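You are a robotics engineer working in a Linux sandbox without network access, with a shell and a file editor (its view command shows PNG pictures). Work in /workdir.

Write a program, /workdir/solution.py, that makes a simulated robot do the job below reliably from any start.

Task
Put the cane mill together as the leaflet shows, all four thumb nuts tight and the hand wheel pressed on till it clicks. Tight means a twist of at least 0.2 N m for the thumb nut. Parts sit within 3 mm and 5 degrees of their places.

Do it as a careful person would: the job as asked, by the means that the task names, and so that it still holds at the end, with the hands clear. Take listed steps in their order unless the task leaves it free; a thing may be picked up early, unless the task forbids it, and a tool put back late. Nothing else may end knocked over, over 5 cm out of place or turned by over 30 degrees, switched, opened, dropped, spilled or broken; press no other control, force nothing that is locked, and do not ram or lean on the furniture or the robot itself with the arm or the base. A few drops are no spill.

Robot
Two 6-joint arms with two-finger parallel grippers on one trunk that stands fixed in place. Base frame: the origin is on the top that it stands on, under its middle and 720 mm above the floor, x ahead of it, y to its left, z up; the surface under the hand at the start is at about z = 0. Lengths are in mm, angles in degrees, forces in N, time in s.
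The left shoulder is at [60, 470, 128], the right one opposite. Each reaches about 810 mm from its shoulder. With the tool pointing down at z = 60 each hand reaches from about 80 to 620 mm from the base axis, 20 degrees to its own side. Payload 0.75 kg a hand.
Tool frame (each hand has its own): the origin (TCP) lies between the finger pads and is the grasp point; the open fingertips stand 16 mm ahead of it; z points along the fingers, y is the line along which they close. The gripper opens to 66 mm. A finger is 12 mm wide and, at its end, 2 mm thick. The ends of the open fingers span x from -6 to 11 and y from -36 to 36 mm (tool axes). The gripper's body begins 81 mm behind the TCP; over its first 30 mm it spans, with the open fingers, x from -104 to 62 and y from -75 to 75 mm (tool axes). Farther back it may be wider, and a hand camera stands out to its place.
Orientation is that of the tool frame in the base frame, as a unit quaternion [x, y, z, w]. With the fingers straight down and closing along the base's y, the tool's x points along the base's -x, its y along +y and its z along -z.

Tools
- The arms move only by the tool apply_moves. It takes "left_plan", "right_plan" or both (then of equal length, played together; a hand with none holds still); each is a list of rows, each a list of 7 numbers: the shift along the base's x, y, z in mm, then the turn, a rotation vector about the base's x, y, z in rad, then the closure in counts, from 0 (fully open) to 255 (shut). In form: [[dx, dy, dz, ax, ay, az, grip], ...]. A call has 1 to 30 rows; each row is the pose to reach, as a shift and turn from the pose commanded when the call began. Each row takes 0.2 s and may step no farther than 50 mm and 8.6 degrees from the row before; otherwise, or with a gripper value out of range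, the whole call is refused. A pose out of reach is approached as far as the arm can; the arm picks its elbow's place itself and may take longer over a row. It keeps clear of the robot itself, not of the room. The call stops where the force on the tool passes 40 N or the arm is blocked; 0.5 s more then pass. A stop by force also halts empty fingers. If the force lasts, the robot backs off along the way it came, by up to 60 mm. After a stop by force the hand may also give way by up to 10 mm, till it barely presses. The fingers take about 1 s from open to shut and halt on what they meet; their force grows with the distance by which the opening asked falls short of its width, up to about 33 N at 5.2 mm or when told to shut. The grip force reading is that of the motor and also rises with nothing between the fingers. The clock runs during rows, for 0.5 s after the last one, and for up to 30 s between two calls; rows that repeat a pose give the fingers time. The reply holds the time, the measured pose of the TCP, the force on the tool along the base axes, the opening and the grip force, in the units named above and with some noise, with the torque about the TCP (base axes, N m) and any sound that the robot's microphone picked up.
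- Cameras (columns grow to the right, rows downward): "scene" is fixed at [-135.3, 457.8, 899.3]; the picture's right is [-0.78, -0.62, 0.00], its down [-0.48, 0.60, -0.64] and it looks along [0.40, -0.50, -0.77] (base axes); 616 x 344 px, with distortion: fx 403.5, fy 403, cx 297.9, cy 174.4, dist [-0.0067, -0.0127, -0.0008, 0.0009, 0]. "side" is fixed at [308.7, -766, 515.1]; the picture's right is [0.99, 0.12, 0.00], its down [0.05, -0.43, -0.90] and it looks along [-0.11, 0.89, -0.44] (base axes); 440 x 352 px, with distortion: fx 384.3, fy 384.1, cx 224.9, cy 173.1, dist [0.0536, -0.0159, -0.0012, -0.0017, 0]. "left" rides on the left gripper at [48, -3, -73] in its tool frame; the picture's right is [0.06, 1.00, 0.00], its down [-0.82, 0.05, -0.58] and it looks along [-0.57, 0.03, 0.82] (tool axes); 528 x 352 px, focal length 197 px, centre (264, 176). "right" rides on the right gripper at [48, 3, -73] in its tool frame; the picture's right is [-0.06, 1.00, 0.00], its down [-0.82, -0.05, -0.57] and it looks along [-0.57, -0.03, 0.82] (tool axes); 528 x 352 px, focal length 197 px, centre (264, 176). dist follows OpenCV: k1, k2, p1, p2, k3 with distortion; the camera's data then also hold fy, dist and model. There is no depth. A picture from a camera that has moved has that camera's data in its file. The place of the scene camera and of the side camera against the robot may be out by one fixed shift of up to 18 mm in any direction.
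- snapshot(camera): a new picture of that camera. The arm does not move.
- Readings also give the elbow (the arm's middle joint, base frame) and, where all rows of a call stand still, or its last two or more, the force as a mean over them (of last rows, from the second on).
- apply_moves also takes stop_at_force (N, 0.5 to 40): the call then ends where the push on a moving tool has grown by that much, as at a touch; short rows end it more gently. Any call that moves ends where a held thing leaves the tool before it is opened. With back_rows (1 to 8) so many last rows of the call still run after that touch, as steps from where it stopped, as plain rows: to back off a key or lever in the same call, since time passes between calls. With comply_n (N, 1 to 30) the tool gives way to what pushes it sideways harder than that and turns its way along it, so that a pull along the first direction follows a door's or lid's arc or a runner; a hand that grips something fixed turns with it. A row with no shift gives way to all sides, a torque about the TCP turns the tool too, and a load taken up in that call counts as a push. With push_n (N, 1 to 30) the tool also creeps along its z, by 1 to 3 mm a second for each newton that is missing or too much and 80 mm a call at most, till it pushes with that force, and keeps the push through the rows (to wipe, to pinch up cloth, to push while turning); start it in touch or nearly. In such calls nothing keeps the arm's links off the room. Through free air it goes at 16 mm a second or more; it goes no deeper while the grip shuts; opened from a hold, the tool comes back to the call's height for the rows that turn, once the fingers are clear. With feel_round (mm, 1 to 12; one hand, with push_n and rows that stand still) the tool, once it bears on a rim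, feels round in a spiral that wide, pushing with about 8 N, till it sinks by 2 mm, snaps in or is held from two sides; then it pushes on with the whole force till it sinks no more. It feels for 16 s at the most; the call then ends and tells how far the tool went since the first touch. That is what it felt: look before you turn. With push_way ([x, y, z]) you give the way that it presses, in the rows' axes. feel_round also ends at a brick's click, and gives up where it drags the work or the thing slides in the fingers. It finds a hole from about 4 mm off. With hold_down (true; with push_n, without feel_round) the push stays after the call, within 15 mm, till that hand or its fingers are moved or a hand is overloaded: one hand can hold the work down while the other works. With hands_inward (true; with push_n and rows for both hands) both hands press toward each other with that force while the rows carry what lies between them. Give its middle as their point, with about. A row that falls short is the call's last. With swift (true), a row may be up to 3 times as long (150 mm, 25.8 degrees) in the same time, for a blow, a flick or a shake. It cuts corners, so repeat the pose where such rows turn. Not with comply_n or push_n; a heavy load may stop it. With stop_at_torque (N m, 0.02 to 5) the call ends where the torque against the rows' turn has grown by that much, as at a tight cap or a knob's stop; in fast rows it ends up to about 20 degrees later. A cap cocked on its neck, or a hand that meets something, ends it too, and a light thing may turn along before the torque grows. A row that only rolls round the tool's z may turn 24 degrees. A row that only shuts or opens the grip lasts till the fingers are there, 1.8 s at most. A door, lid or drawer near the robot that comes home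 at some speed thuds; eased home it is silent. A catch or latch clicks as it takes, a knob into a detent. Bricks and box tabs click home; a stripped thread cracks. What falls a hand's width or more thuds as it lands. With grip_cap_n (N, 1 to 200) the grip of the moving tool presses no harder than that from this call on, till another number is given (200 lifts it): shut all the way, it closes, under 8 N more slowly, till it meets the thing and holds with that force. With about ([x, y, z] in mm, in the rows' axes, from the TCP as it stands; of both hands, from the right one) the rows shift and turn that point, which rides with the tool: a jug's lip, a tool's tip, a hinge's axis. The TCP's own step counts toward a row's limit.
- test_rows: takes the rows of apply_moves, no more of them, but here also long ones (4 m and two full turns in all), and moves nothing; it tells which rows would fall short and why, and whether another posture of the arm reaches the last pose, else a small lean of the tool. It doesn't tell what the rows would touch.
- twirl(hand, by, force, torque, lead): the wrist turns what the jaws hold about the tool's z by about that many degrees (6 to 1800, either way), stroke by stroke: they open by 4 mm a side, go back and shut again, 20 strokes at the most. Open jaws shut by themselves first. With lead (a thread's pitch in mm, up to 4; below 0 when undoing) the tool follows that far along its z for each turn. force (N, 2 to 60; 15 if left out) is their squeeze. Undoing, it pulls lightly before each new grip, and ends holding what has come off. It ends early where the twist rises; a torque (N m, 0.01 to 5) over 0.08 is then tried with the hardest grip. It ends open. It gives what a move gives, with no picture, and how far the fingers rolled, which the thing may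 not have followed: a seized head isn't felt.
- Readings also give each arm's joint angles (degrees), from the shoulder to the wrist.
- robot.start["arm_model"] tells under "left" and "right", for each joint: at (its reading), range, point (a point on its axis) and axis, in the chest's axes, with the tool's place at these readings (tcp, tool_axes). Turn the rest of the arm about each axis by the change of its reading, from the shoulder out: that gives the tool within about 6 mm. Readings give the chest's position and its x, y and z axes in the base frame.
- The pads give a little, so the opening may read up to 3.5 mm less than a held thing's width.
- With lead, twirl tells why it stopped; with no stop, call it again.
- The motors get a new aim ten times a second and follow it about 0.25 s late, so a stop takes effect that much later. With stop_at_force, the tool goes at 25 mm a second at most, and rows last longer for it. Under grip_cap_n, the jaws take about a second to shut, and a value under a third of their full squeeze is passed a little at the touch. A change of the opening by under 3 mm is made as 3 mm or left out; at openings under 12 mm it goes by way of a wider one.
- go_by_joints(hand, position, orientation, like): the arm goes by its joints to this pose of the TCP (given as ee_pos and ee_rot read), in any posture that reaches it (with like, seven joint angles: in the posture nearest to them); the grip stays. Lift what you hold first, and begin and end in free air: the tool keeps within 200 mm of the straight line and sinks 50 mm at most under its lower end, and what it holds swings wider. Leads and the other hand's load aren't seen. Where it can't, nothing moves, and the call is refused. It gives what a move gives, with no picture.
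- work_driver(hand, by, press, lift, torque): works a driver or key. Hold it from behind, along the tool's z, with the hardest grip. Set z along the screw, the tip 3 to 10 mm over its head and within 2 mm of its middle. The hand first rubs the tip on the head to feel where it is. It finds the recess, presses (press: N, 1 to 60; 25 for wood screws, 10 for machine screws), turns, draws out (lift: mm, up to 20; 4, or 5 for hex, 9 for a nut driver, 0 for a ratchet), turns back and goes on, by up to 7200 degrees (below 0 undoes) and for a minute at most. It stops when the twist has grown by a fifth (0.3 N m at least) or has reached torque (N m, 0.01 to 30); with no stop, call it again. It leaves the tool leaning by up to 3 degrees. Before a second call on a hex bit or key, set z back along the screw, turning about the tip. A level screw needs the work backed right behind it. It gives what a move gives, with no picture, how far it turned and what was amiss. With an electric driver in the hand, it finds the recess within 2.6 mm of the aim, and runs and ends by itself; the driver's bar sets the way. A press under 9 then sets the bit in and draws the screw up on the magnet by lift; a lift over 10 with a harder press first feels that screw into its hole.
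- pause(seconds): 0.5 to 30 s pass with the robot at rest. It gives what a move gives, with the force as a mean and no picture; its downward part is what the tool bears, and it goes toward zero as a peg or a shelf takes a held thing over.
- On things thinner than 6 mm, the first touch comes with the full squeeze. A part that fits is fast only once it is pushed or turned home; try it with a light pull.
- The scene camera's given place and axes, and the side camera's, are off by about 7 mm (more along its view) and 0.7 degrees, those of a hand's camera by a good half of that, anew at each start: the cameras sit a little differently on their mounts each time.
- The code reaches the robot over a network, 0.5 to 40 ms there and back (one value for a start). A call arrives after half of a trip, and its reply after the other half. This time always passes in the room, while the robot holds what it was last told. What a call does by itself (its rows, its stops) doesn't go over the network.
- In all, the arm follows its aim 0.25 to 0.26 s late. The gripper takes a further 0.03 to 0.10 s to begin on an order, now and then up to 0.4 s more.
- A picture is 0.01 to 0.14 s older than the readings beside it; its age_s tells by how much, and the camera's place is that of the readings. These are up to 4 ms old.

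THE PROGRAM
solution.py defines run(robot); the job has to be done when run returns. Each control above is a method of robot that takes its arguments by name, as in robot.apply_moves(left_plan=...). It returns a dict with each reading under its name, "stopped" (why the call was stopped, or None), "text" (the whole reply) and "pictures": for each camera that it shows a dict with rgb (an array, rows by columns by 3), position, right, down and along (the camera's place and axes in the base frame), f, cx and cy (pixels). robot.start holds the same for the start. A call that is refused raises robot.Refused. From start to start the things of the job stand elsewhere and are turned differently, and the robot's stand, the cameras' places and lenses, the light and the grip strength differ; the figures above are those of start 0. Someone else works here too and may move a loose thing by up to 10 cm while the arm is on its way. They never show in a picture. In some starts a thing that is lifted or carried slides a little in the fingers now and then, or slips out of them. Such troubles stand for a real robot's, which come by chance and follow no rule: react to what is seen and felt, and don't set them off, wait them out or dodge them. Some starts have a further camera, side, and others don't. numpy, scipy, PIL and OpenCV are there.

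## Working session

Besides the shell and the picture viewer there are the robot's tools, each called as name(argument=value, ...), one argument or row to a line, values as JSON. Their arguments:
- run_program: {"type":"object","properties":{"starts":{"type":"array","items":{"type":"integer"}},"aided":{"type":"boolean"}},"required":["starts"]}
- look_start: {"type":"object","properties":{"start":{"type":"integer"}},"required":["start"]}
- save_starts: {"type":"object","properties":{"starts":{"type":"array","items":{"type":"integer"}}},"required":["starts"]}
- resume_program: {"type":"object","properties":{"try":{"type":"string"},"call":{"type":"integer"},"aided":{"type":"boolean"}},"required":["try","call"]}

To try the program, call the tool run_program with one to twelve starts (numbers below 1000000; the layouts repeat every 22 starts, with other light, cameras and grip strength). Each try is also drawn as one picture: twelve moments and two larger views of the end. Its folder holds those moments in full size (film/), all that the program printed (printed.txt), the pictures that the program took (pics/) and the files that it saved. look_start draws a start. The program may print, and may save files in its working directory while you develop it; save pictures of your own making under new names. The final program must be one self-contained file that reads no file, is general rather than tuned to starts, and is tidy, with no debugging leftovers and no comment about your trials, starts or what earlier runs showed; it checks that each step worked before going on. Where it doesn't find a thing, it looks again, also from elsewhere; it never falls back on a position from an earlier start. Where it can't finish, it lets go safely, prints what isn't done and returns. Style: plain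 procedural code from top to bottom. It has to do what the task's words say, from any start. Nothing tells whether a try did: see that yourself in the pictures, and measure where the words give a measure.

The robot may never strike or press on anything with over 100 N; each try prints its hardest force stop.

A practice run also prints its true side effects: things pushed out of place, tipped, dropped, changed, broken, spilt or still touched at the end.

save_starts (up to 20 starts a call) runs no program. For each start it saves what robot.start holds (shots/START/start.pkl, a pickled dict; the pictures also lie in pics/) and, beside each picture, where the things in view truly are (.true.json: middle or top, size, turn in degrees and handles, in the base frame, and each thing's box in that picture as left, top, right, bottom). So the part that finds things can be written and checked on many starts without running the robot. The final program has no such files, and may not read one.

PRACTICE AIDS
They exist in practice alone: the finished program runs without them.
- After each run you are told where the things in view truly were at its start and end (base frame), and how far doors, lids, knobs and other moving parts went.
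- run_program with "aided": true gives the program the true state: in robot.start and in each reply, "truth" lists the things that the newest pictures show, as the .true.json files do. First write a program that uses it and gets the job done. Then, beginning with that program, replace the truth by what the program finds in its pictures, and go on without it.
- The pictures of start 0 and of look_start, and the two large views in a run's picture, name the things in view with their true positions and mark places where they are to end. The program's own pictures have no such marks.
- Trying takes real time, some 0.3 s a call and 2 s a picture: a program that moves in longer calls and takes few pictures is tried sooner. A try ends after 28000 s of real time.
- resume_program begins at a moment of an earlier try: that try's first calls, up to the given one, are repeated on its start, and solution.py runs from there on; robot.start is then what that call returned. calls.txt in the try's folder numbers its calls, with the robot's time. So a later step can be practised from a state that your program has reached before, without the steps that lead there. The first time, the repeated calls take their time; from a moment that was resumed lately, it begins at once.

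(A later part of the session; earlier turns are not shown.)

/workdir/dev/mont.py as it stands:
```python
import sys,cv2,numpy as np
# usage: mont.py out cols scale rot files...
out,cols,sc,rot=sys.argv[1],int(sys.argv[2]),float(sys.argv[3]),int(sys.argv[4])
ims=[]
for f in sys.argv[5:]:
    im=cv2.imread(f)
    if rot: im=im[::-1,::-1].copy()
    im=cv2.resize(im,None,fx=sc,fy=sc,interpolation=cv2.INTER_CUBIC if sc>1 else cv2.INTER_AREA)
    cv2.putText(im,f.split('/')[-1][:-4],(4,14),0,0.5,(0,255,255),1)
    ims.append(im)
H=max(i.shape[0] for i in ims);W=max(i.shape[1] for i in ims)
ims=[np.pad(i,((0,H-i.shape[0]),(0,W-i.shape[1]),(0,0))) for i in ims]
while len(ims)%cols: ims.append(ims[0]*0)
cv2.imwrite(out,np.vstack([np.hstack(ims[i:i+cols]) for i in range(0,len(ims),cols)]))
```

run_program(
  starts=[0],
)

```text
start 0: the program ran to its end; ended at 45 s after 36 calls; force stops 0; side effects: mill frame is still touched; picture: runs/005_start0/film.png
truly, at the start (base frame, mm): cane mill frame middle [266.0, -3.0, 93.0], turned -94.0 degrees; short roller middle [127.0, 234.0, 35.0], turned -4.0 degrees; long roller middle [201.0, 227.0, 35.0], turned -4.0 degrees; juice pan middle [307.0, 155.0, 24.0], turned -94.0 degrees; nylon block middle [321.0, 284.0, 33.0], turned -94.0 degrees; brass saddle middle [286.0, -157.0, 24.0], turned -94.0 degrees; nylon block middle [317.0, 229.0, 33.0], turned -94.0 degrees; brass saddle middle [152.0, -148.0, 24.0], turned -94.0 degrees; mill cover middle [283.0, -260.0, 23.0], turned -94.0 degrees; thumb nut middle [131.0, 96.0, 20.0], turned -94.0 degrees; thumb nut middle [127.0, 36.0, 20.0], turned -94.0 degrees; thumb nut middle [123.0, -24.0, 20.0], turned -94.0 degrees; thumb nut middle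 [119.0, -84.0, 20.0], turned -94.0 degrees; hand wheel middle [140.0, -252.0, 41.0], turned -94.0 degrees; cane mill leaflet middle [497.0, 23.0, 333.0], turned -88.0 degrees; cane mill board middle [222.0, 0.0, 12.0], turned -94.0 degrees
truly, at the end (base frame, mm): cane mill frame middle [274.0, -63.0, 93.0], turned -86.0 degrees; short roller middle [128.0, 232.0, 35.0], turned -4.0 degrees; long roller middle [201.0, 224.0, 35.0], turned -4.0 degrees; juice pan middle [307.0, 153.0, 24.0], turned -94.0 degrees; nylon block middle [321.0, 283.0, 33.0], turned -94.0 degrees; brass saddle middle [288.0, -165.0, 24.0], turned -86.0 degrees; nylon block middle [317.0, 228.0, 33.0], turned -94.0 degrees; brass saddle middle [152.0, -149.0, 24.0], turned -94.0 degrees; mill cover middle [283.0, -261.0, 23.0], turned -94.0 degrees; thumb nut middle [131.0, 95.0, 20.0], turned -94.0 degrees; thumb nut middle [127.0, 35.0, 20.0], turned -94.0 degrees; thumb nut middle [123.0, -25.0, 20.0], turned -94.0 degrees; thumb nut middle [119.0, -85.0, 20.0], turned -94.0 degrees; hand wheel middle [140.0, -253.0, 41.0], turned -94.0 degrees; cane mill leaflet middle [497.0, 23.0, 333.0], turned -88.0 degrees; cane mill board middle [222.0, -1.0, 12.0], turned -94.0 degrees
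, 205.4]
right_ee_rot: [-0.519, 0.855, 0.004, -0.007]
right_wrist_force: [0.1, 1.1, -0.3]
right_moment: [0.02, -0.07, -0.09]
right_gripper_width: 14.1
right_finger_force: 0.0
right_joint angles: [57.0, -7.5, 0.0, 102.9, 0.8, 85.1, -5.6]
right_elbow: [71.1, -453.1, 433.0]
right joints allow a turn about the tool's z of: [180.0, -160.0]
chest position: [-0.0, -0.1, 128.1]
chest axes: [[1.0, 0.0, 0.0], [0.0, 1.0, -0.0001], [0.0, 0.0001, 1.0]]
right cmd [ 230. -200.  200.] err [ 0.3 -5.7  4.9] [-0.5  2.6 62. ] F [-3.6, -5.6, -4.0] stopped None clock 28.6 [] 3.09
clock: 28.6
left_ee_pos: [234.7, -42.5, 291.5]
left_ee_rot: [0.349, -0.335, 0.622, 0.616]
left_wrist_force: [-4.5, 15.9, 4.0]
left_moment: [1.96, 0.31, 0.22]
left_gripper_width: 65.9
left_finger_force: 0.1
left_joint angles: [63.6, 20.8, 0.0, 111.6, 158.6, 78.1, 19.4]
left_elbow: [132.0, 325.0, 387.1]
right_ee_pos: [230.3, -205.7, 204.9]
right_ee_rot: [0.97, -0.242, -0.012, 0.018]
right_wrist_force: [-3.6, -5.6, -4.0]
right_moment: [0.09, 0.05, -0.1]
right_gripper_width: 14.1
right_finger_force: 0.1
right_joint angles: [56.8, -6.7, 0.0, 102.2, 0.6, 86.9, -95.3]
right_elbow: [73.1, -450.1, 433.0]
right joints allow a turn about the tool's z of: [270.0, -80.0]
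chest position: [-0.0, -0.1, 128.1]
chest axes: [[1.0, 0.0, 0.0], [0.0, 1.0, -0.0001], [0.0, 0.0001, 1.0]]
right cmd [ 230. -200.  200.] err [ 1.3 -2.3  4.7] [ 0.7  1.2 63.3] F [4.7, 5.0, 0.9] stopped None clock 31.5 [] 3.05
right cmd [ 230. -200.  200.] err [ 1.2 -2.5  4.7] [ 0.7  1.2 63.2] F [3.8, 5.1, 0.7] stopped None clock 33.0 [] 1.62
0 65.5 0.0
right cmd [ 230. -200.  200.] err [ 0.9 -2.8  4.7] [ 0.7  1.3 63.1] F [3.6, 4.5, 0.4] stopped None clock 34.8 [] 1.75
40 55.6 0.0
right cmd [ 230. -200.  200.] err [ 1.2 -2.5  5. ] [ 0.8  1.  62.9] F [3.2, 5.8, 1.4] stopped None clock 36.5 [] 1.72
80 45.6 0.0
right cmd [ 230. -200.  200.] err [ 1.  -2.8  4.8] [ 0.8  1.  62.9] F [2.7, 5.4, 1.4] stopped None clock 38.2 [] 1.75
120 34.6 0.1
right cmd [ 230. -200.  200.] err [ 1.  -3.   4.7] [ 0.8  1.1 62.9] F [0.6, 2.3, 0.2] stopped None clock 39.9 [] 1.76
160 24.6 0.1
right cmd [ 230. -200.  200.] err [ 0.8 -3.4  4.7] [ 0.7  1.2 62.9] F [1.8, 3.2, -0.4] stopped None clock 41.6 [] 1.77
200 14.7 0.0
right cmd [ 230. -200.  200.] err [ 0.5 -3.5  4.9] [ 0.7  1.3 62.9] F [1.2, 2.4, 0.4] stopped None clock 43.3 [] 1.75
230 7.1 0.1
right cmd [ 230. -200.  200.] err [ 1.1 -2.6  4.9] [ 0.8  1.  62.9] F [3.1, 3.4, 1.5] stopped None clock 44.9 [] 1.6
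255 0.0 24.6
```

```bash
cd /workdir; R=runs/005_start0/pics; grep -E "cmd|allow" runs/005_start0/printed.txt | head -16 | cut -c1-140; python3 dev/mont.py /tmp/m.png 3 1.2 1 $(ls $R/*left.png | tail -6)
```

```text
right cmd [ 230. -200.  200.] err [-1.5  0.9  5. ] [ 0.2  0.  -0.1] F [2.1, 5.3, 2.0] stopped None clock 2.0 [] 0.45
left cmd [250. 330. 300.] err [2.2 0.3 3.5] [ 0.  -0.6 -0.2] F [3.5, -1.8, 3.0] stopped None clock 3.9 [] 0.43
left cmd [230. 200. 300.] err [-1.2 -0.8  4.4] [-0.3  0.3 -0.4] F [-0.9, -1.1, 3.2] stopped None clock 7.1 [] 0.66
left cmd [230. 100. 290.] err [ 3.  -1.7 -2.8] [2.4 0.3 0.3] F [4.1, -3.6, -3.2] stopped None clock 12.2 [] 1.31
left cmd [227.  -47.3 292.4] err [ 8.4  6.7 -0.8] [2.6 0.7 1. ] F [-5.0, 17.9, 3.4] stopped None clock 13.7 [] 0.91
right cmd [ 230. -200.  200.] err [-2.4 -0.7  3.7] [ 0.1  0.1 -0.1] F [1.5, 3.6, 0.4] stopped None clock 14.4 [] 0.74
right cmd [ 230. -200.  200.] err [-0.7 -2.8  4.5] [-0.5 -0.8  0.3] F [0.7, -0.2, 0.7] stopped None clock 16.1 [] 1.82
right cmd [ 230. -200.  200.] err [-1.7 -4.7  4.4] [-1.7 -0.6  0.5] F [-2.9, -5.2, -3.3] stopped None clock 17.9 [] 1.88
right cmd [ 230. -200.  200.] err [-2.2 -4.7  4.9] [-2.4  0.3 18.8] F [-3.1, -4.5, -4.1] stopped None clock 19.2 [] 1.42
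right cmd [ 230. -200.  200.] err [-1.9 -4.2  4.9] [-2.1  1.1 63.3] F [-0.7, -2.1, -1.3] stopped None clock 19.9 [] 0.71
right cmd [ 230. -200.  200.] err [ 1.2 -1.7  5.1] [-0.9 -0.3 62.7] F [2.1, 6.2, 3.1] stopped None clock 22.8 [] 2.98
right joints allow a turn about the tool's z of: [90.0, -260.0]
right cmd [ 230. -200.  200.] err [ 0.4 -3.2  5.4] [ 0.5  0.8 62.5] F [0.1, 1.1, -0.3] stopped None clock 25.7 [] 2.98
right joints allow a turn about the tool's z of: [180.0, -160.0]
right cmd [ 230. -200.  200.] err [ 0.3 -5.7  4.9] [-0.5  2.6 62. ] F [-3.6, -5.6, -4.0] stopped None clock 28.6 [] 3.09
right joints allow a turn about the tool's z of: [270.0, -80.0]
```

View /tmp/m.png

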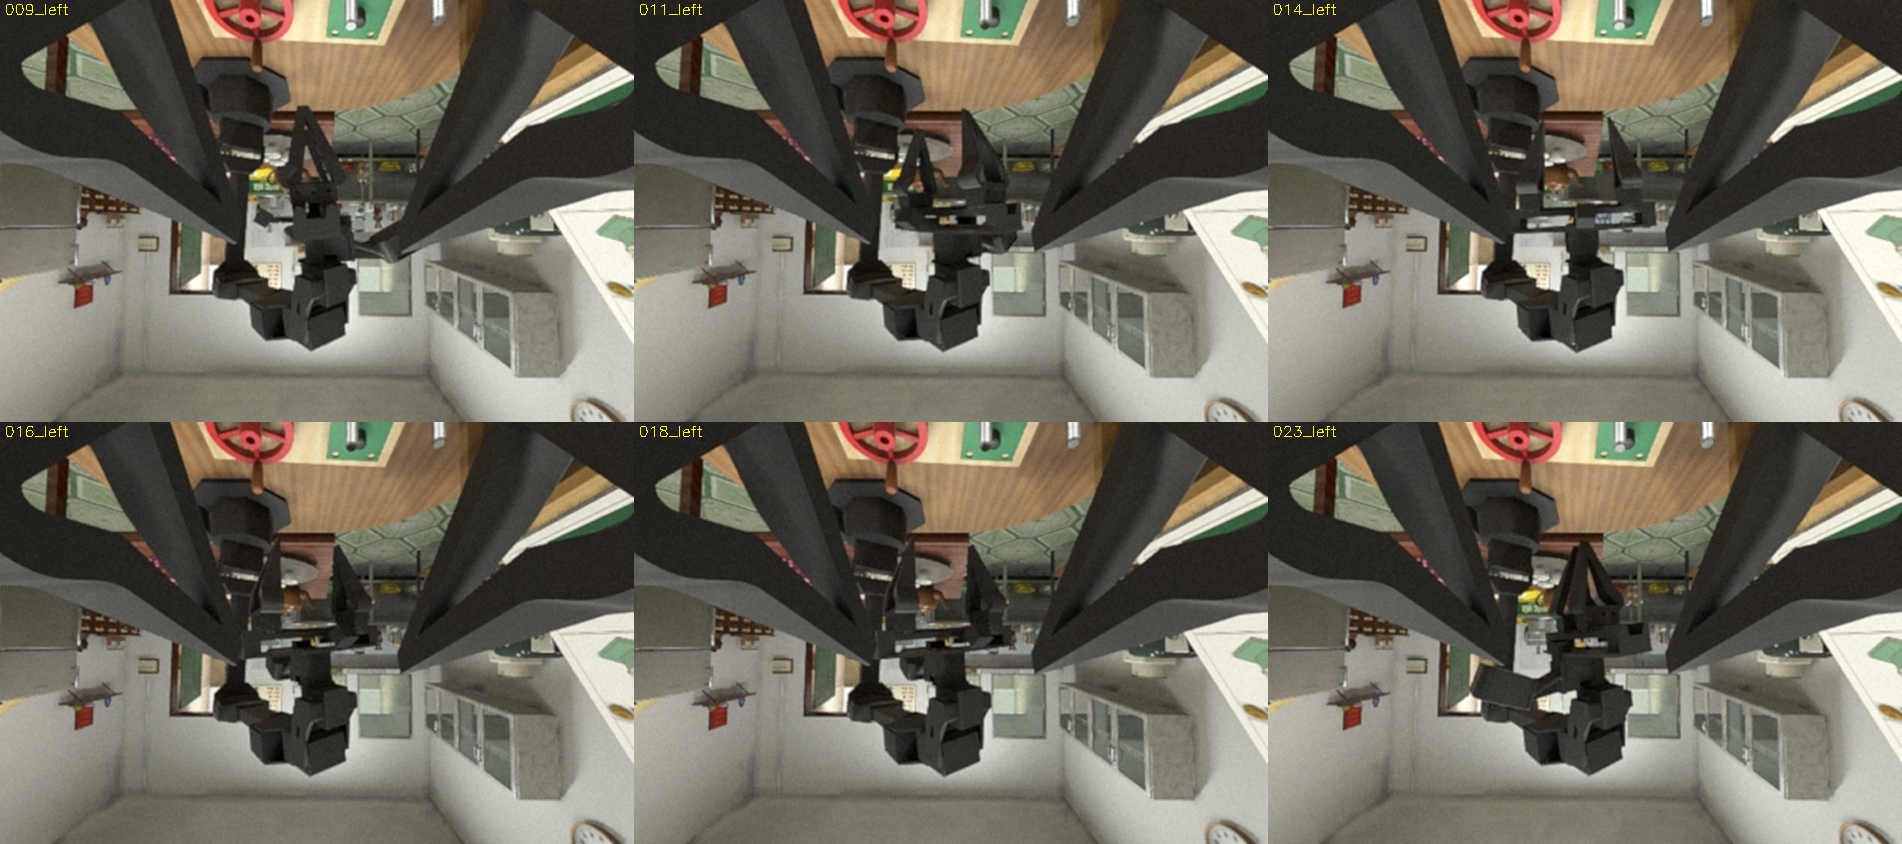

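View /workdir/runs/005_start0/film.png

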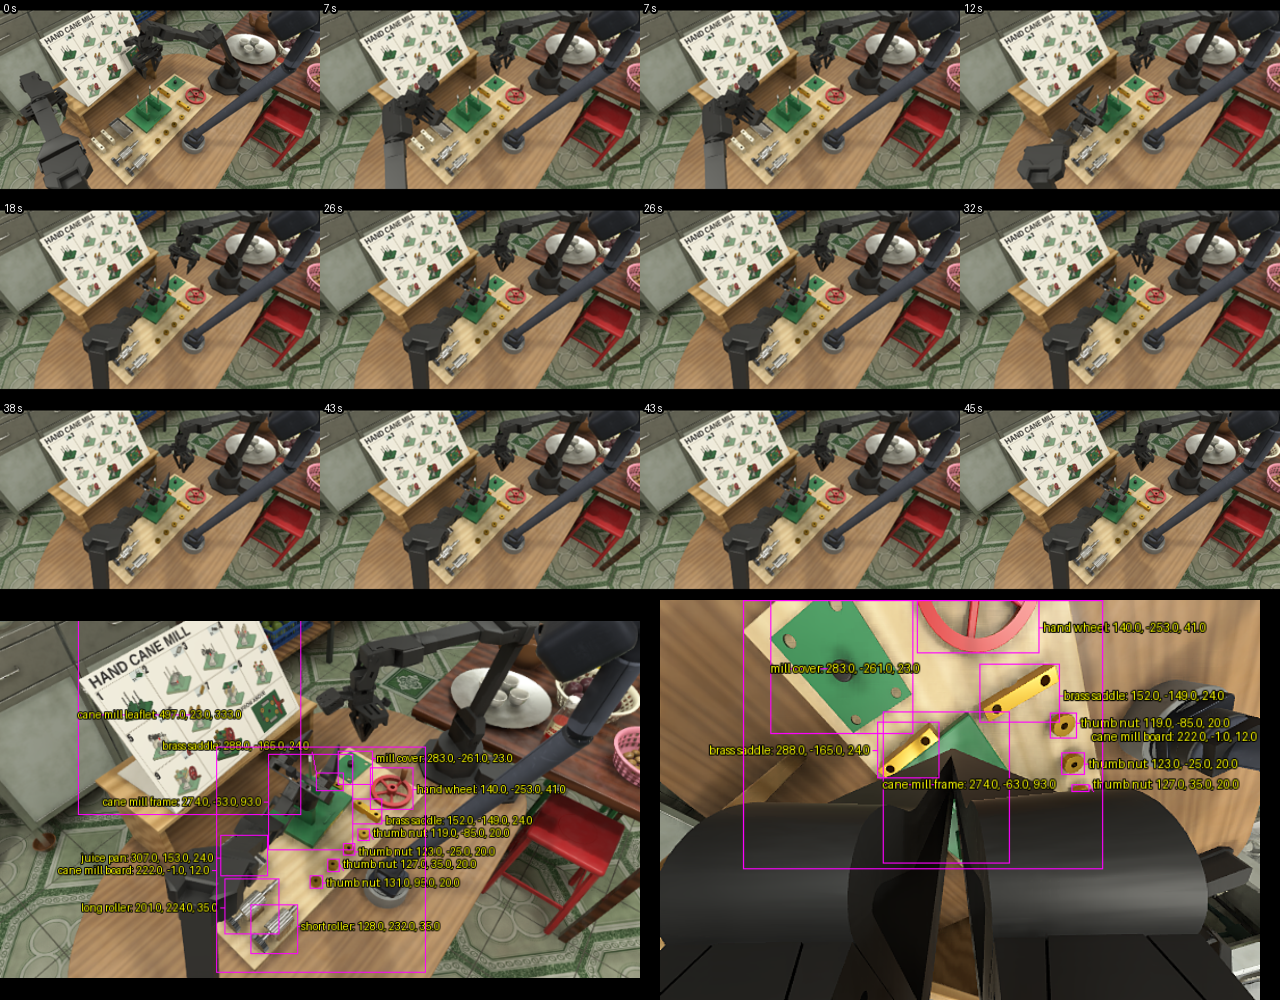

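```bash
cd /workdir; python3 - <<E
import cv2,json,numpy as np
R='runs/005_start0/pics/'
ims=[]
for f in ('009_left','014_left'):
    c=json.load(open(R+f+'.json')); im=cv2.imread(R+f+'.png')
    X,Z=np.meshgrid(np.arange(-130,130,1/3),np.arange(230,-40,-1/3))
    P=np.stack([228+X,-201+0*X,204+Z],-1)-c['position']
    z=P@c['along']; x=P@c['right']/z*197+264; y=P@c['down']/z*197+176
    o=cv2.remap(im,x.astype('f4'),y.astype('f4'),cv2.INTER_CUBIC)
    o=(255*(o/255.)**0.55).astype('u1')
    for v in range(-120,130,20):
        cv2.line(o,((v+130)*3,0),((v+130)*3,900),(0,200,255),1) if v%40==0 else 0; cv2.putText(o,str(v),((v+130)*3,12),0,.4,(0,0,255))
    for v in range(-20,230,20):
        cv2.line(o,(0,(230-v)*3),(900,(230-v)*3),(0,200,255),1) if v%40==0 else 0; cv2.putText(o,str(v),(0,(230-v)*3),0,.4,(0,0,255))
    ims.append(o)
cv2.imwrite('/tmp/m.png',np.hstack(ims))
E
python3 dev/mont.py /tmp/m2.png 4 0.9 1 $(ls runs/005_start0/pics/*right.png | tail -8)
```

```text
(no output)
```

View /tmp/m.png

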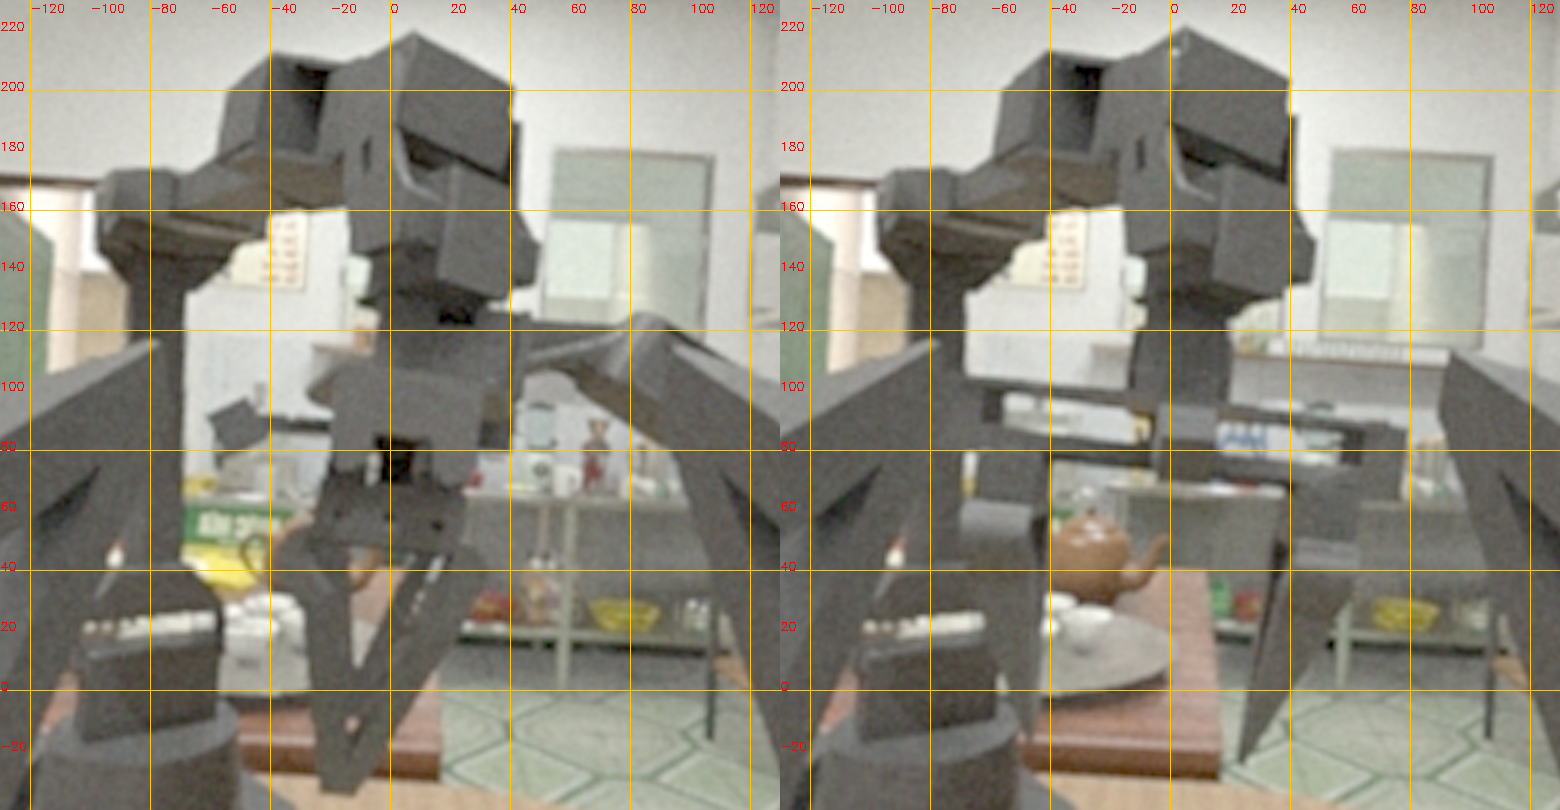

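View /tmp/m2.png

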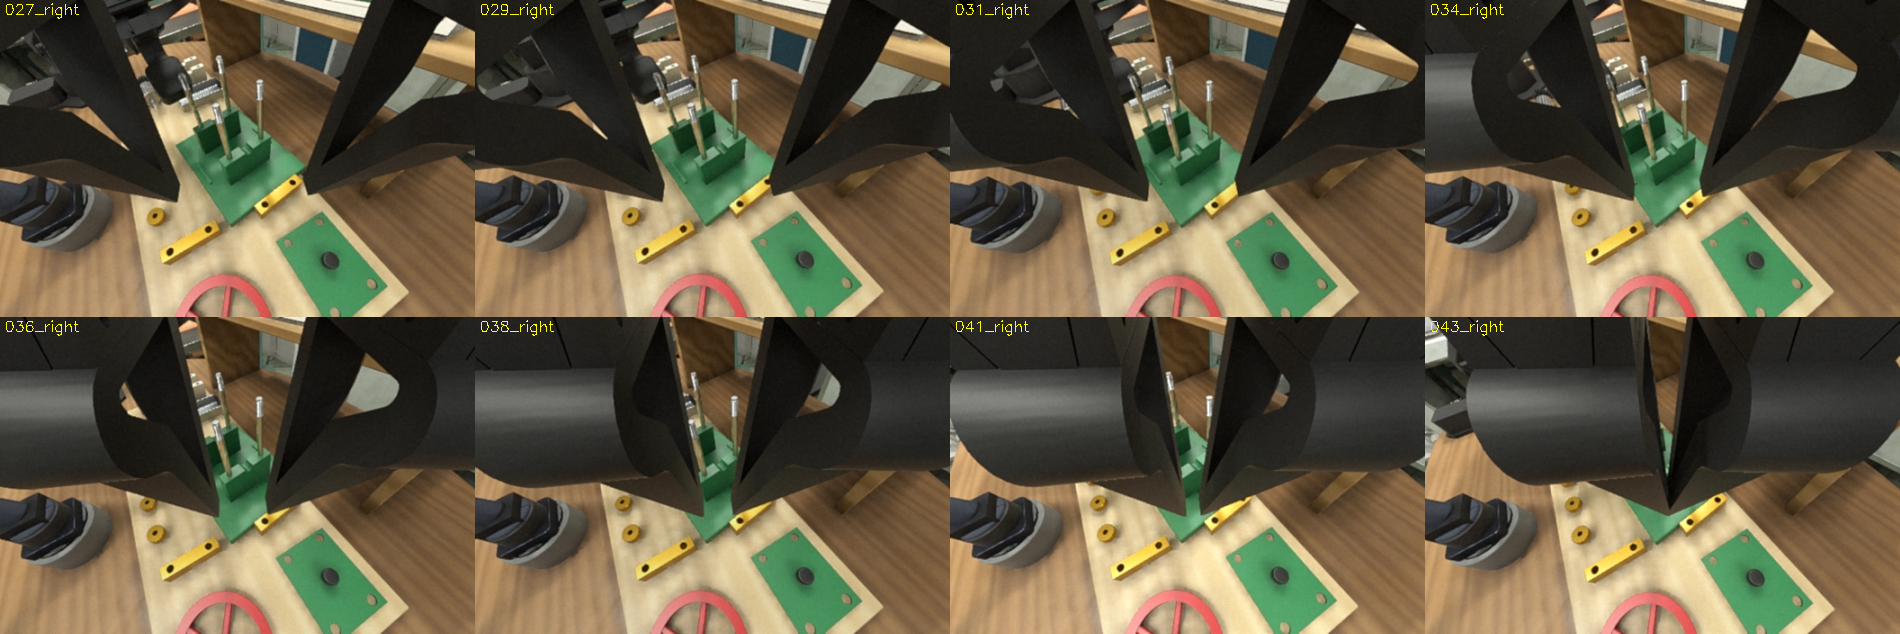

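```bash
cd /workdir; cat > dev/geo.py <<'E'
import numpy as np
import cv2
from scipy.spatial.transform import Rotation

X, Y, Z = np.eye(3)


def turn(vector):
    return Rotation.from_rotvec(vector).as_matrix()


def turn_of(matrix):
    return Rotation.from_matrix(matrix[:3, :3]).as_rotvec()


def pose(point=(0, 0, 0), rotation=np.eye(3)):
    out = np.eye(4)
    out[:3, :3], out[:3, 3] = rotation, point
    return out


def shift(x, y, z):
    return pose((x, y, z))


def spin(axis, degrees):
    return pose(rotation=turn(np.asarray(axis) * np.radians(degrees)))


def inverse(a):
    return pose(-a[:3, :3].T @ a[:3, 3], a[:3, :3].T)


def place(a, points):
    return np.asarray(points, float) @ a[:3, :3].T + a[:3, 3]


def unit(v):
    return v / np.maximum(np.linalg.norm(v, axis=-1, keepdims=True), 1e-9)


def nudge(a, step):
    """The pose a, shifted by step[:3] and turned about its own origin by step[3:] (base axes)."""
    return pose(a[:3, 3] + step[:3], turn(step[3:]) @ a[:3, :3])


def gap(a, b):
    """The step that nudges pose a onto pose b."""
    return np.r_[b[:3, 3] - a[:3, 3], turn_of(b[:3, :3] @ a[:3, :3].T)]


def apart(a, b):
    step = gap(a, b)
    return np.linalg.norm(step[:3]), np.degrees(np.linalg.norm(step[3:]))


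DOWN = spin(Y, 180)
E
cat > /tmp/k.py <<'E'
import sys; sys.path.insert(0,'dev')
from geo import *
import pickle,os
np.set_printoptions(suppress=True,precision=2,linewidth=150)
def fk(m,q):
    T=np.eye(4); pts=[];ax=[]
    for i in (0,1,3,4,5,6):
        a=np.array(m['axis'][i]);p=np.array(m['point'][i]); pts.append(place(T,p)); ax.append(T[:3,:3]@a)
        R=turn(a*np.radians(q[i]-m['at'][i])); T=T@pose(p-R@p,R)
    return T@pose(m['tcp'],np.array(m['tool_axes']).T),np.array(pts),np.array(ax)
for s in (0,1,11):
    st=pickle.load(open(f'shots/{s}/start.pkl','rb'))
    for h in('left','right'):
        T,p,a=fk(st['arm_model'][h],np.zeros(7)); print(s,h,st['chest position']); print(T[:3]); print(np.hstack([p,a])) if s==0 else 0
E
python3 /tmp/k.py
```

```text
0 left [-0.0, -0.1, 128.1]
[[  1.     0.    -0.   119.49]
 [ -0.     1.     0.   470.03]
 [  0.     0.     1.   799.74]]
[[ 60.   470.   -48.     0.     0.    -1.  ]
 [ 60.   470.     0.    -0.     1.     0.  ]
 [119.59 470.01 300.05  -0.     1.    -0.  ]
 [119.6  469.96 500.02  -0.    -0.    -1.  ]
 [119.61 469.98 599.99   0.     1.     0.  ]
 [119.55 469.98 704.72  -0.    -0.    -1.  ]]
0 right [-0.0, -0.1, 128.1]
[[   1.     -0.     -0.    119.48]
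 [   0.      1.      0.   -470.02]
 [   0.     -0.      1.    799.66]]
[[  60.   -470.    -48.      0.      0.      1.  ]
 [  60.   -470.      0.     -0.      1.      0.  ]
 [ 119.61 -470.    300.03   -0.      1.      0.  ]
 [ 119.54 -470.03  500.02    0.     -0.      1.  ]
 [ 119.59 -469.99  599.95   -0.      1.     -0.  ]
 [ 119.55 -469.98  704.66    0.      0.      1.  ]]
1 left [0.1, -0.1, 127.9]
[[  1.    0.   -0.  119.4]
 [ -0.    1.   -0.  470. ]
 [  0.    0.    1.  799.9]]
1 right [0.1, -0.1, 127.9]
[[   1.     -0.     -0.    119.5 ]
 [   0.      1.      0.   -469.95]
 [   0.     -0.      1.    799.78]]
11 left [0.1, 0.1, 128.1]
[[  1.     0.    -0.   119.5 ]
 [ -0.     1.     0.   470.05]
 [  0.    -0.     1.   799.85]]
11 right [0.1, 0.1, 128.1]
[[   1.     -0.     -0.    119.48]
 [   0.      1.      0.   -470.03]
 [   0.      0.      1.    799.79]]
```

```bash
cd /workdir; cat > dev/kin.py <<'E'
from geo import *

SHOULDER = {"left": np.array([60.0, 470.0, 128.0]), "right": np.array([60.0, -470.0, 128.0])}
UPPER_ARM, FOREARM, HAND = np.array([59.55, 0.0, 300.0]), 300.0, 199.8
JOINT_AXES = (Z, Y, Y, Z, Y, Z)
JOINT_LINKS = (0 * Z, 0 * Z, UPPER_ARM, FOREARM * Z, 0 * Z, 0 * Z)


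def chain(hand, joints):
    """The tool's pose, and the place and axis of each joint, for six joint angles in rad."""
    at, points, axes = pose(SHOULDER[hand]), [], []
    for link, axis, angle in zip(JOINT_LINKS, JOINT_AXES, joints):
        at = at @ pose(link, turn(axis * angle))
        points.append(at[:3, 3])
        axes.append(at[:3, :3] @ axis)
    return at @ shift(0, 0, HAND), np.array(points), np.array(axes)


def jacobian(hand, joints):
    tool, points, axes = chain(hand, joints)
    return np.vstack([np.cross(axes, tool[:3, 3] - points).T, axes.T])


def stretch(hand, tool):
    """How far the wrist is from the shoulder; the arm is straight at 606 mm."""
    return np.linalg.norm(tool[:3, 3] - HAND * tool[:3, 2] - SHOULDER[hand])


def joints_for(hand, tool):
    """Joint angles for a tool pose, with the elbow up and the wrist bent forward."""
    wrist = tool[:3, 3] - HAND * tool[:3, 2] - SHOULDER[hand]
    upper, far = np.linalg.norm(UPPER_ARM), np.linalg.norm(wrist)
    skew = np.arctan2(UPPER_ARM[0], UPPER_ARM[2])
    bend = np.arccos(np.clip((far ** 2 - upper ** 2 - FOREARM ** 2) / (2 * upper * FOREARM), -1, 1))
    waist = np.arctan2(wrist[1], wrist[0])
    lean = np.arctan2(np.hypot(*wrist[:2]), wrist[2]) - np.arctan2(FOREARM * np.sin(bend), upper + FOREARM * np.cos(bend))
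    rest = (turn(Z * waist) @ turn(Y * (lean + bend))).T @ tool[:3, :3]
    return np.array([waist, lean - skew, bend + skew, np.arctan2(rest[1, 2], rest[0, 2]),
                     np.arccos(np.clip(rest[2, 2], -1, 1)), np.arctan2(rest[2, 1], -rest[2, 0])])
E
cat > dev/pmodels.py <<'E'
# parametric models for measuring
from geo import *
def line(a,b,n=None,radius=0.0,tag=0):
    a,b=np.array(a,float),np.array(b,float)
    n=n or max(2,int(round(np.linalg.norm(b-a)/4)))
    s=(np.arange(n)+.5)[:,None]/n
    return np.hstack([a+(b-a)*s,np.tile(unit(b-a),(n,1)),np.full((n,1),radius),np.full((n,1),tag)])
def ring(c,axis,r,n=16,a0=0,a1=360,tag=0):
    u,v=np.eye(3)[(axis+1)%3],np.eye(3)[(axis+2)%3]
    t=np.radians(a0+(a1-a0)*(np.arange(n)+.5)/n)[:,None]
    return np.hstack([np.array(c,float)+r*(np.cos(t)*u+np.sin(t)*v),-np.sin(t)*u+np.cos(t)*v,np.zeros((n,1)),np.full((n,1),tag)])
def flanks(a,b,r,n): return np.vstack([line(a,b,n,r),line(a,b,n,-r)])
def rect(x,y,z,nx,ny,cy=0,cx=0):
    return np.vstack([line((cx-x,cy+s*y,z),(cx+x,cy+s*y,z),nx) for s in(-1,1)]+[line((cx+s*x,cy-y,z),(cx+s*x,cy+y,z),ny) for s in(-1,1)])
def posts(x,y,z0,z1,n,cy=0,cx=0):
    return np.vstack([line((cx+s*x,cy+t*y,z0),(cx+s*x,cy+t*y,z1),n) for s in(-1,1) for t in(-1,1)])
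def box(x,y,z0,z1,cy=0,cx=0): return ('box',np.array([cx,cy,(z0+z1)/2]),np.array([x,y,(z1-z0)/2]))
def rod(c,axis,r,h0,h1):
    c=np.array(c,float); c[axis]=(h0+h1)/2; half=np.full(3,float(r)); half[axis]=abs(h1-h0)/2
    return (axis,c,half)
def notched(z,x,y,r,cy=0):
    e=[]
    for s in(-1,1):
        for t in(-1,1): e.append(line((s*r,cy+t*y,z),(s*x,cy+t*y,z),8))
        e+= [line((s*x,cy-y,z),(s*x,cy+y,z),4),line((s*r,cy-y,z),(s*r,cy+y,z),4)]
    return np.vstack(e)
D=dict(bx=75,by=95,bh=16,cx=40,ct=8,cy=41.5,ch=70,nr=6.2,sx=28,sy=41.5,sr=4,sh=161,ribx=61,riby=20,ribh=3,
       kx=40,ky=8,kh=42,khx=28,khr=4.6,knr=6.2, ax=40,ay=8,ah=24,ahx=28,ahr=4.6,anr=6.2,
       vx=40,vy=49.5,vt=2,vhx=28,vhy=41.5,vhr=5,vkr=9,vkh=22, nR=13.2,nh=16,nr2=4,
       px=58,py=30,ph=24,pbx=57,pby=29,Bx=135,By=320,
       wR=56,wr=45,wz0=4,wz1=16,wh=26,whr=12,wbr=5,wcy=-50,wcr=8.5,wch=58,
       rR=18,rL=30,rs=6,rg0=52,rg1=62,rgR=20,rend=-53,rc0=-53,rc1=-59,rcr=7.5,rs2=5,rend2=-81)
def frame(d):
    e=[rect(d['bx'],d['by'],d['bh'],30,36),rect(d['bx'],d['by'],0,30,36),posts(d['bx'],d['by'],0,d['bh'],3)]
    s=[box(d['bx'],d['by'],0,d['bh'])]
    for t in(-1,1):
        cy=t*d['cy']
        e+=[notched(d['ch'],d['cx'],d['ct'],d['nr'],cy),posts(d['cx'],d['ct'],d['bh'],d['ch'],12,cy),rect(d['cx'],d['ct'],d['bh'],16,4,cy)]
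        s.append(box(d['cx'],d['ct'],d['bh'],d['ch'],cy))
        for u in(-1,1):
            c=(u*d['sx'],t*d['sy'])
            e+=[flanks((*c,d['ch']),(*c,d['sh']-1),d['sr'],22),ring((*c,d['sh']),2,d['sr']-.3,10)]
            s.append(rod((*c,0),2,d['sr'],d['ch'],d['sh']))
    return np.vstack(e),s
def block(d):
    e=[notched(d['kh'],d['kx'],d['ky'],d['knr']),notched(0,d['kx'],d['ky'],d['knr']),posts(d['kx'],d['ky'],0,d['kh'],9)]
    e+=[ring((u*d['khx'],0,z),2,d['khr'],14) for u in(-1,1) for z in (0,d['kh'])]
    return np.vstack(e),[box(d['kx'],d['ky'],0,d['kh'])]
def saddle(d):
    e=[rect(d['ax'],d['ay'],d['ah'],18,4),notched(0,d['ax'],d['ay'],d['anr']),posts(d['ax'],d['ay'],0,d['ah'],6)]
    e+=[ring((u*d['ahx'],0,z),2,d['ahr'],14) for u in(-1,1) for z in (0,d['ah'])]
    return np.vstack(e),[box(d['ax'],d['ay'],0,d['ah'])]
def cover(d):
    e=[rect(d['vx'],d['vy'],d['vt'],18,22),ring((0,0,d['vkh']),2,d['vkr'],16),ring((0,0,d['vt']),2,d['vkr'],16),flanks((0,0,d['vt']),(0,0,d['vkh']),d['vkr'],5)]
    e+=[ring((u*d['vhx'],t*d['vhy'],d['vt']),2,d['vhr'],12) for u in(-1,1) for t in(-1,1)]
    return np.vstack(e),[box(d['vx'],d['vy'],0,d['vt']),rod((0,0,0),2,d['vkr'],d['vt'],d['vkh'])]
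def nut(d):
    e=[ring((0,0,d['nh']),2,d['nR'],24),ring((0,0,0),2,d['nR'],24),ring((0,0,d['nh']),2,d['nr2'],12),flanks((0,0,0),(0,0,d['nh']),d['nR'],4)]
    return np.vstack(e),[rod((0,0,0),2,d['nR'],0,d['nh'])]
def pan(d):
    e=[line((-d['px']+6,s*d['py'],d['ph']),(d['px']-6,s*d['py'],d['ph']),24) for s in(-1,1)]+[line((s*d['px'],-d['py']+6,d['ph']),(s*d['px'],d['py']-6,d['ph']),12) for s in(-1,1)]
    e+=[line((-d['px']+6,s*d['pby'],0),(d['px']-6,s*d['pby'],0),24) for s in(-1,1)]+[line((s*d['pbx'],-d['py']+6,0),(s*d['pbx'],d['py']-6,0),12) for s in(-1,1)]
    return np.vstack(e),[box(d['px'],d['py'],0,d['ph'])]
def board(d):
    return np.vstack([rect(d['Bx'],d['By'],0,40,90)]),[box(d['Bx'],d['By'],-12,0)]
def wheel(d):
    e=[ring((0,0,z),2,r,60) for z in(d['wz0'],d['wz1']) for r in(d['wR'],d['wr'])]
    e+=[ring((0,0,d['wh']),2,d['whr'],20),ring((0,0,d['wh']),2,d['wbr'],14),flanks((0,d['wcy'],d['wz1']+8),(0,d['wcy'],d['wch']),d['wcr'],8),ring((0,d['wcy'],d['wch']),2,d['wcr'],14)]
    s=[rod((0,0,0),2,d['whr'],0,d['wh']),rod((0,d['wcy'],0),2,d['wcr'],d['wz1'],d['wch'])]
    for a in np.radians(np.arange(0,360,12)):
        m=(d['wR']+d['wr'])/2
        s.append(rod((m*np.cos(a),m*np.sin(a),0),2,(d['wR']-d['wr'])/2,d['wz0'],d['wz1']))
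    return np.vstack(e),s
def roller(d,long):
    y=lambda v:(0,v,0)
    e=[flanks(y(-d['rL']),y(d['rL']),d['rR'],14),ring(y(-d['rL']),1,d['rR'],24),ring(y(d['rL']),1,d['rR'],24),
       flanks(y(d['rL']),y(d['rg0']),d['rs'],6),flanks(y(d['rend']),y(-d['rL']),d['rs'],6),ring(y(d['rg0']),1,d['rgR'],24),ring(y(d['rg1']),1,d['rgR'],24)]
    s=[rod((0,0,0),1,d['rR'],-d['rL'],d['rL']),rod((0,0,0),1,d['rs'],d['rend'],d['rg0']),rod((0,0,0),1,d['rgR'],d['rg0'],d['rg1'])]
    if long:
        e+=[flanks(y(d['rc1']),y(d['rc0']),d['rcr'],2),ring(y(d['rc1']),1,d['rcr'],10),ring(y(d['rc0']),1,d['rcr'],10),flanks(y(d['rend2']),y(d['rc1']),d['rs2'],6),ring(y(d['rend2']),1,d['rs2'],10)]
        s+=[rod((0,0,0),1,d['rcr'],d['rc1'],d['rc0']),rod((0,0,0),1,d['rs2'],d['rend2'],d['rc1'])]
    else: e+=[ring(y(d['rend']),1,d['rs'],10)]
    return np.vstack(e),s
BUILD=dict(frame=frame,block=block,saddle=saddle,cover=cover,nut=nut,pan=pan,board=board,wheel=wheel,short=lambda d:roller(d,0),long=lambda d:roller(d,1))
LAY=[('board',0,0,0),('frame',45,0,0),('pan',75,160,0),('block',80,290,0),('block',80,235,0),('saddle',75,-152,0),('saddle',-60,-152,0),('cover',78,-255,0),
     ('wheel',-65,-255,0),('long',-35.5,235.5,23),('short',-109.5,222.5,23)]+[('nut',-97,y,0) for y in(90,30,-30,-90)]
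E
cat > dev/pvis.py <<'E'
from geo import *
import json
def load(f):
    c=json.load(open(f[:-3]+'json')); c['rgb']=cv2.imread(f)[:,:,::-1].copy(); return prep(c)
def prep(c):
    R=np.column_stack([c['right'],c['down'],c['along']]); u,_,v=np.linalg.svd(R)
    im=c['rgb'].astype('f4')
    sm=cv2.GaussianBlur(im,(0,0),0.6)
    lab=cv2.cvtColor(sm/255,cv2.COLOR_RGB2Lab)*np.float32([1,1.3,1.3])
    gx=cv2.Scharr(lab,-1,1,0,scale=1/32);gy=cv2.Scharr(lab,-1,0,1,scale=1/32)
    return dict(T=pose(c['position'],u@v),f=c['f'],c=np.array([c['cx'],c['cy']]),rgb=c['rgb'],gx=gx,gy=gy,lab=lab)
def project(v,P):
    Q=place(inverse(v['T']),P); return Q[...,:2]/np.maximum(Q[...,2:],1)*v['f']+v['c'],Q[...,2]
def edge_points(e,eye):
    A,T,r=e[:,:3],e[:,3:6],e[:,6:7]
    to=eye-A; to=to-T*(to*T).sum(1,keepdims=True); dist=np.linalg.norm(to,axis=1,keepdims=True)+1e-9; to/=dist
    s=np.clip(np.abs(r)/dist,0,1)
    return A+r*np.sqrt(1-s*s)*np.cross(T,to)+np.abs(r)*s*to
def hidden(solids,eye,P,shrink=0.4):
    d=P-eye; d=np.where(np.abs(d)<1e-9,1e-9,d); out=np.zeros(len(P),bool)
    for kind,c,half in solids:
        o=eye-c; h=half-shrink
        a,b=(-h-o)/d,(h-o)/d
        lo,hi=np.minimum(a,b).max(1),np.maximum(a,b).min(1)
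        if kind!='box':
            i,j=(kind+1)%3,(kind+2)%3
            A=d[:,i]**2+d[:,j]**2;B=o[i]*d[:,i]+o[j]*d[:,j];disc=B*B-A*(o[i]**2+o[j]**2-h[i]**2)
            root=np.sqrt(np.maximum(disc,0))
            lo=np.maximum(lo,(-B-root)/A);hi=np.where(disc>0,np.minimum(hi,(-B+root)/A),-1)
        out|=(lo<hi)&(lo<1)&(hi>0)
    return out
def sample(img,u):
    u=u.astype('f4'); return cv2.remap(img,u[...,0],u[...,1],cv2.INTER_LINEAR,borderMode=cv2.BORDER_REPLICATE)
def draw(v,things,models,sc=2,mask=None):
    im=cv2.resize(v['rgb'][:,:,::-1],None,fx=sc,fy=sc,interpolation=cv2.INTER_CUBIC)
    for k,T in things:
        e,_=models[k]; P=place(T,edge_points(e,place(inverse(T),v['T'][:3,3]))); u,z=project(v,P)
        ok=z>10
        for k2,T2 in things: ok&=~hidden(models[k2][1],place(inverse(T2),v['T'][:3,3]),place(inverse(T2),P))
        for p in u[ok]:
            if abs(p).max()<2000: cv2.circle(im,(int(round(((p[0]+.5)*sc-.5)*4)),int(round(((p[1]+.5)*sc-.5)*4))),5,(255,0,255),-1,cv2.LINE_AA,2)
    return im[::-1,::-1].copy()
E
cat > /tmp/o.py <<'E'
import sys; sys.path.insert(0,'dev')
from pvis import *; from pmodels import *
M={k:f(D) for k,f in BUILD.items()}
B=shift(222,0,12)@spin(Z,-3.7)
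things=[(k,B@shift(x,y,z)) for k,x,y,z in LAY]
ims=[draw(load('runs/004_start0/pics/'+f+'.png'),things,M,1.7) for f in('041_left','055_left','063_right','070_right')]
cv2.imwrite('/tmp/m.png',np.vstack([np.hstack(ims[:2]),np.hstack(ims[2:])]))
E
python3 /tmp/o.py
```

```text
(no output)
```

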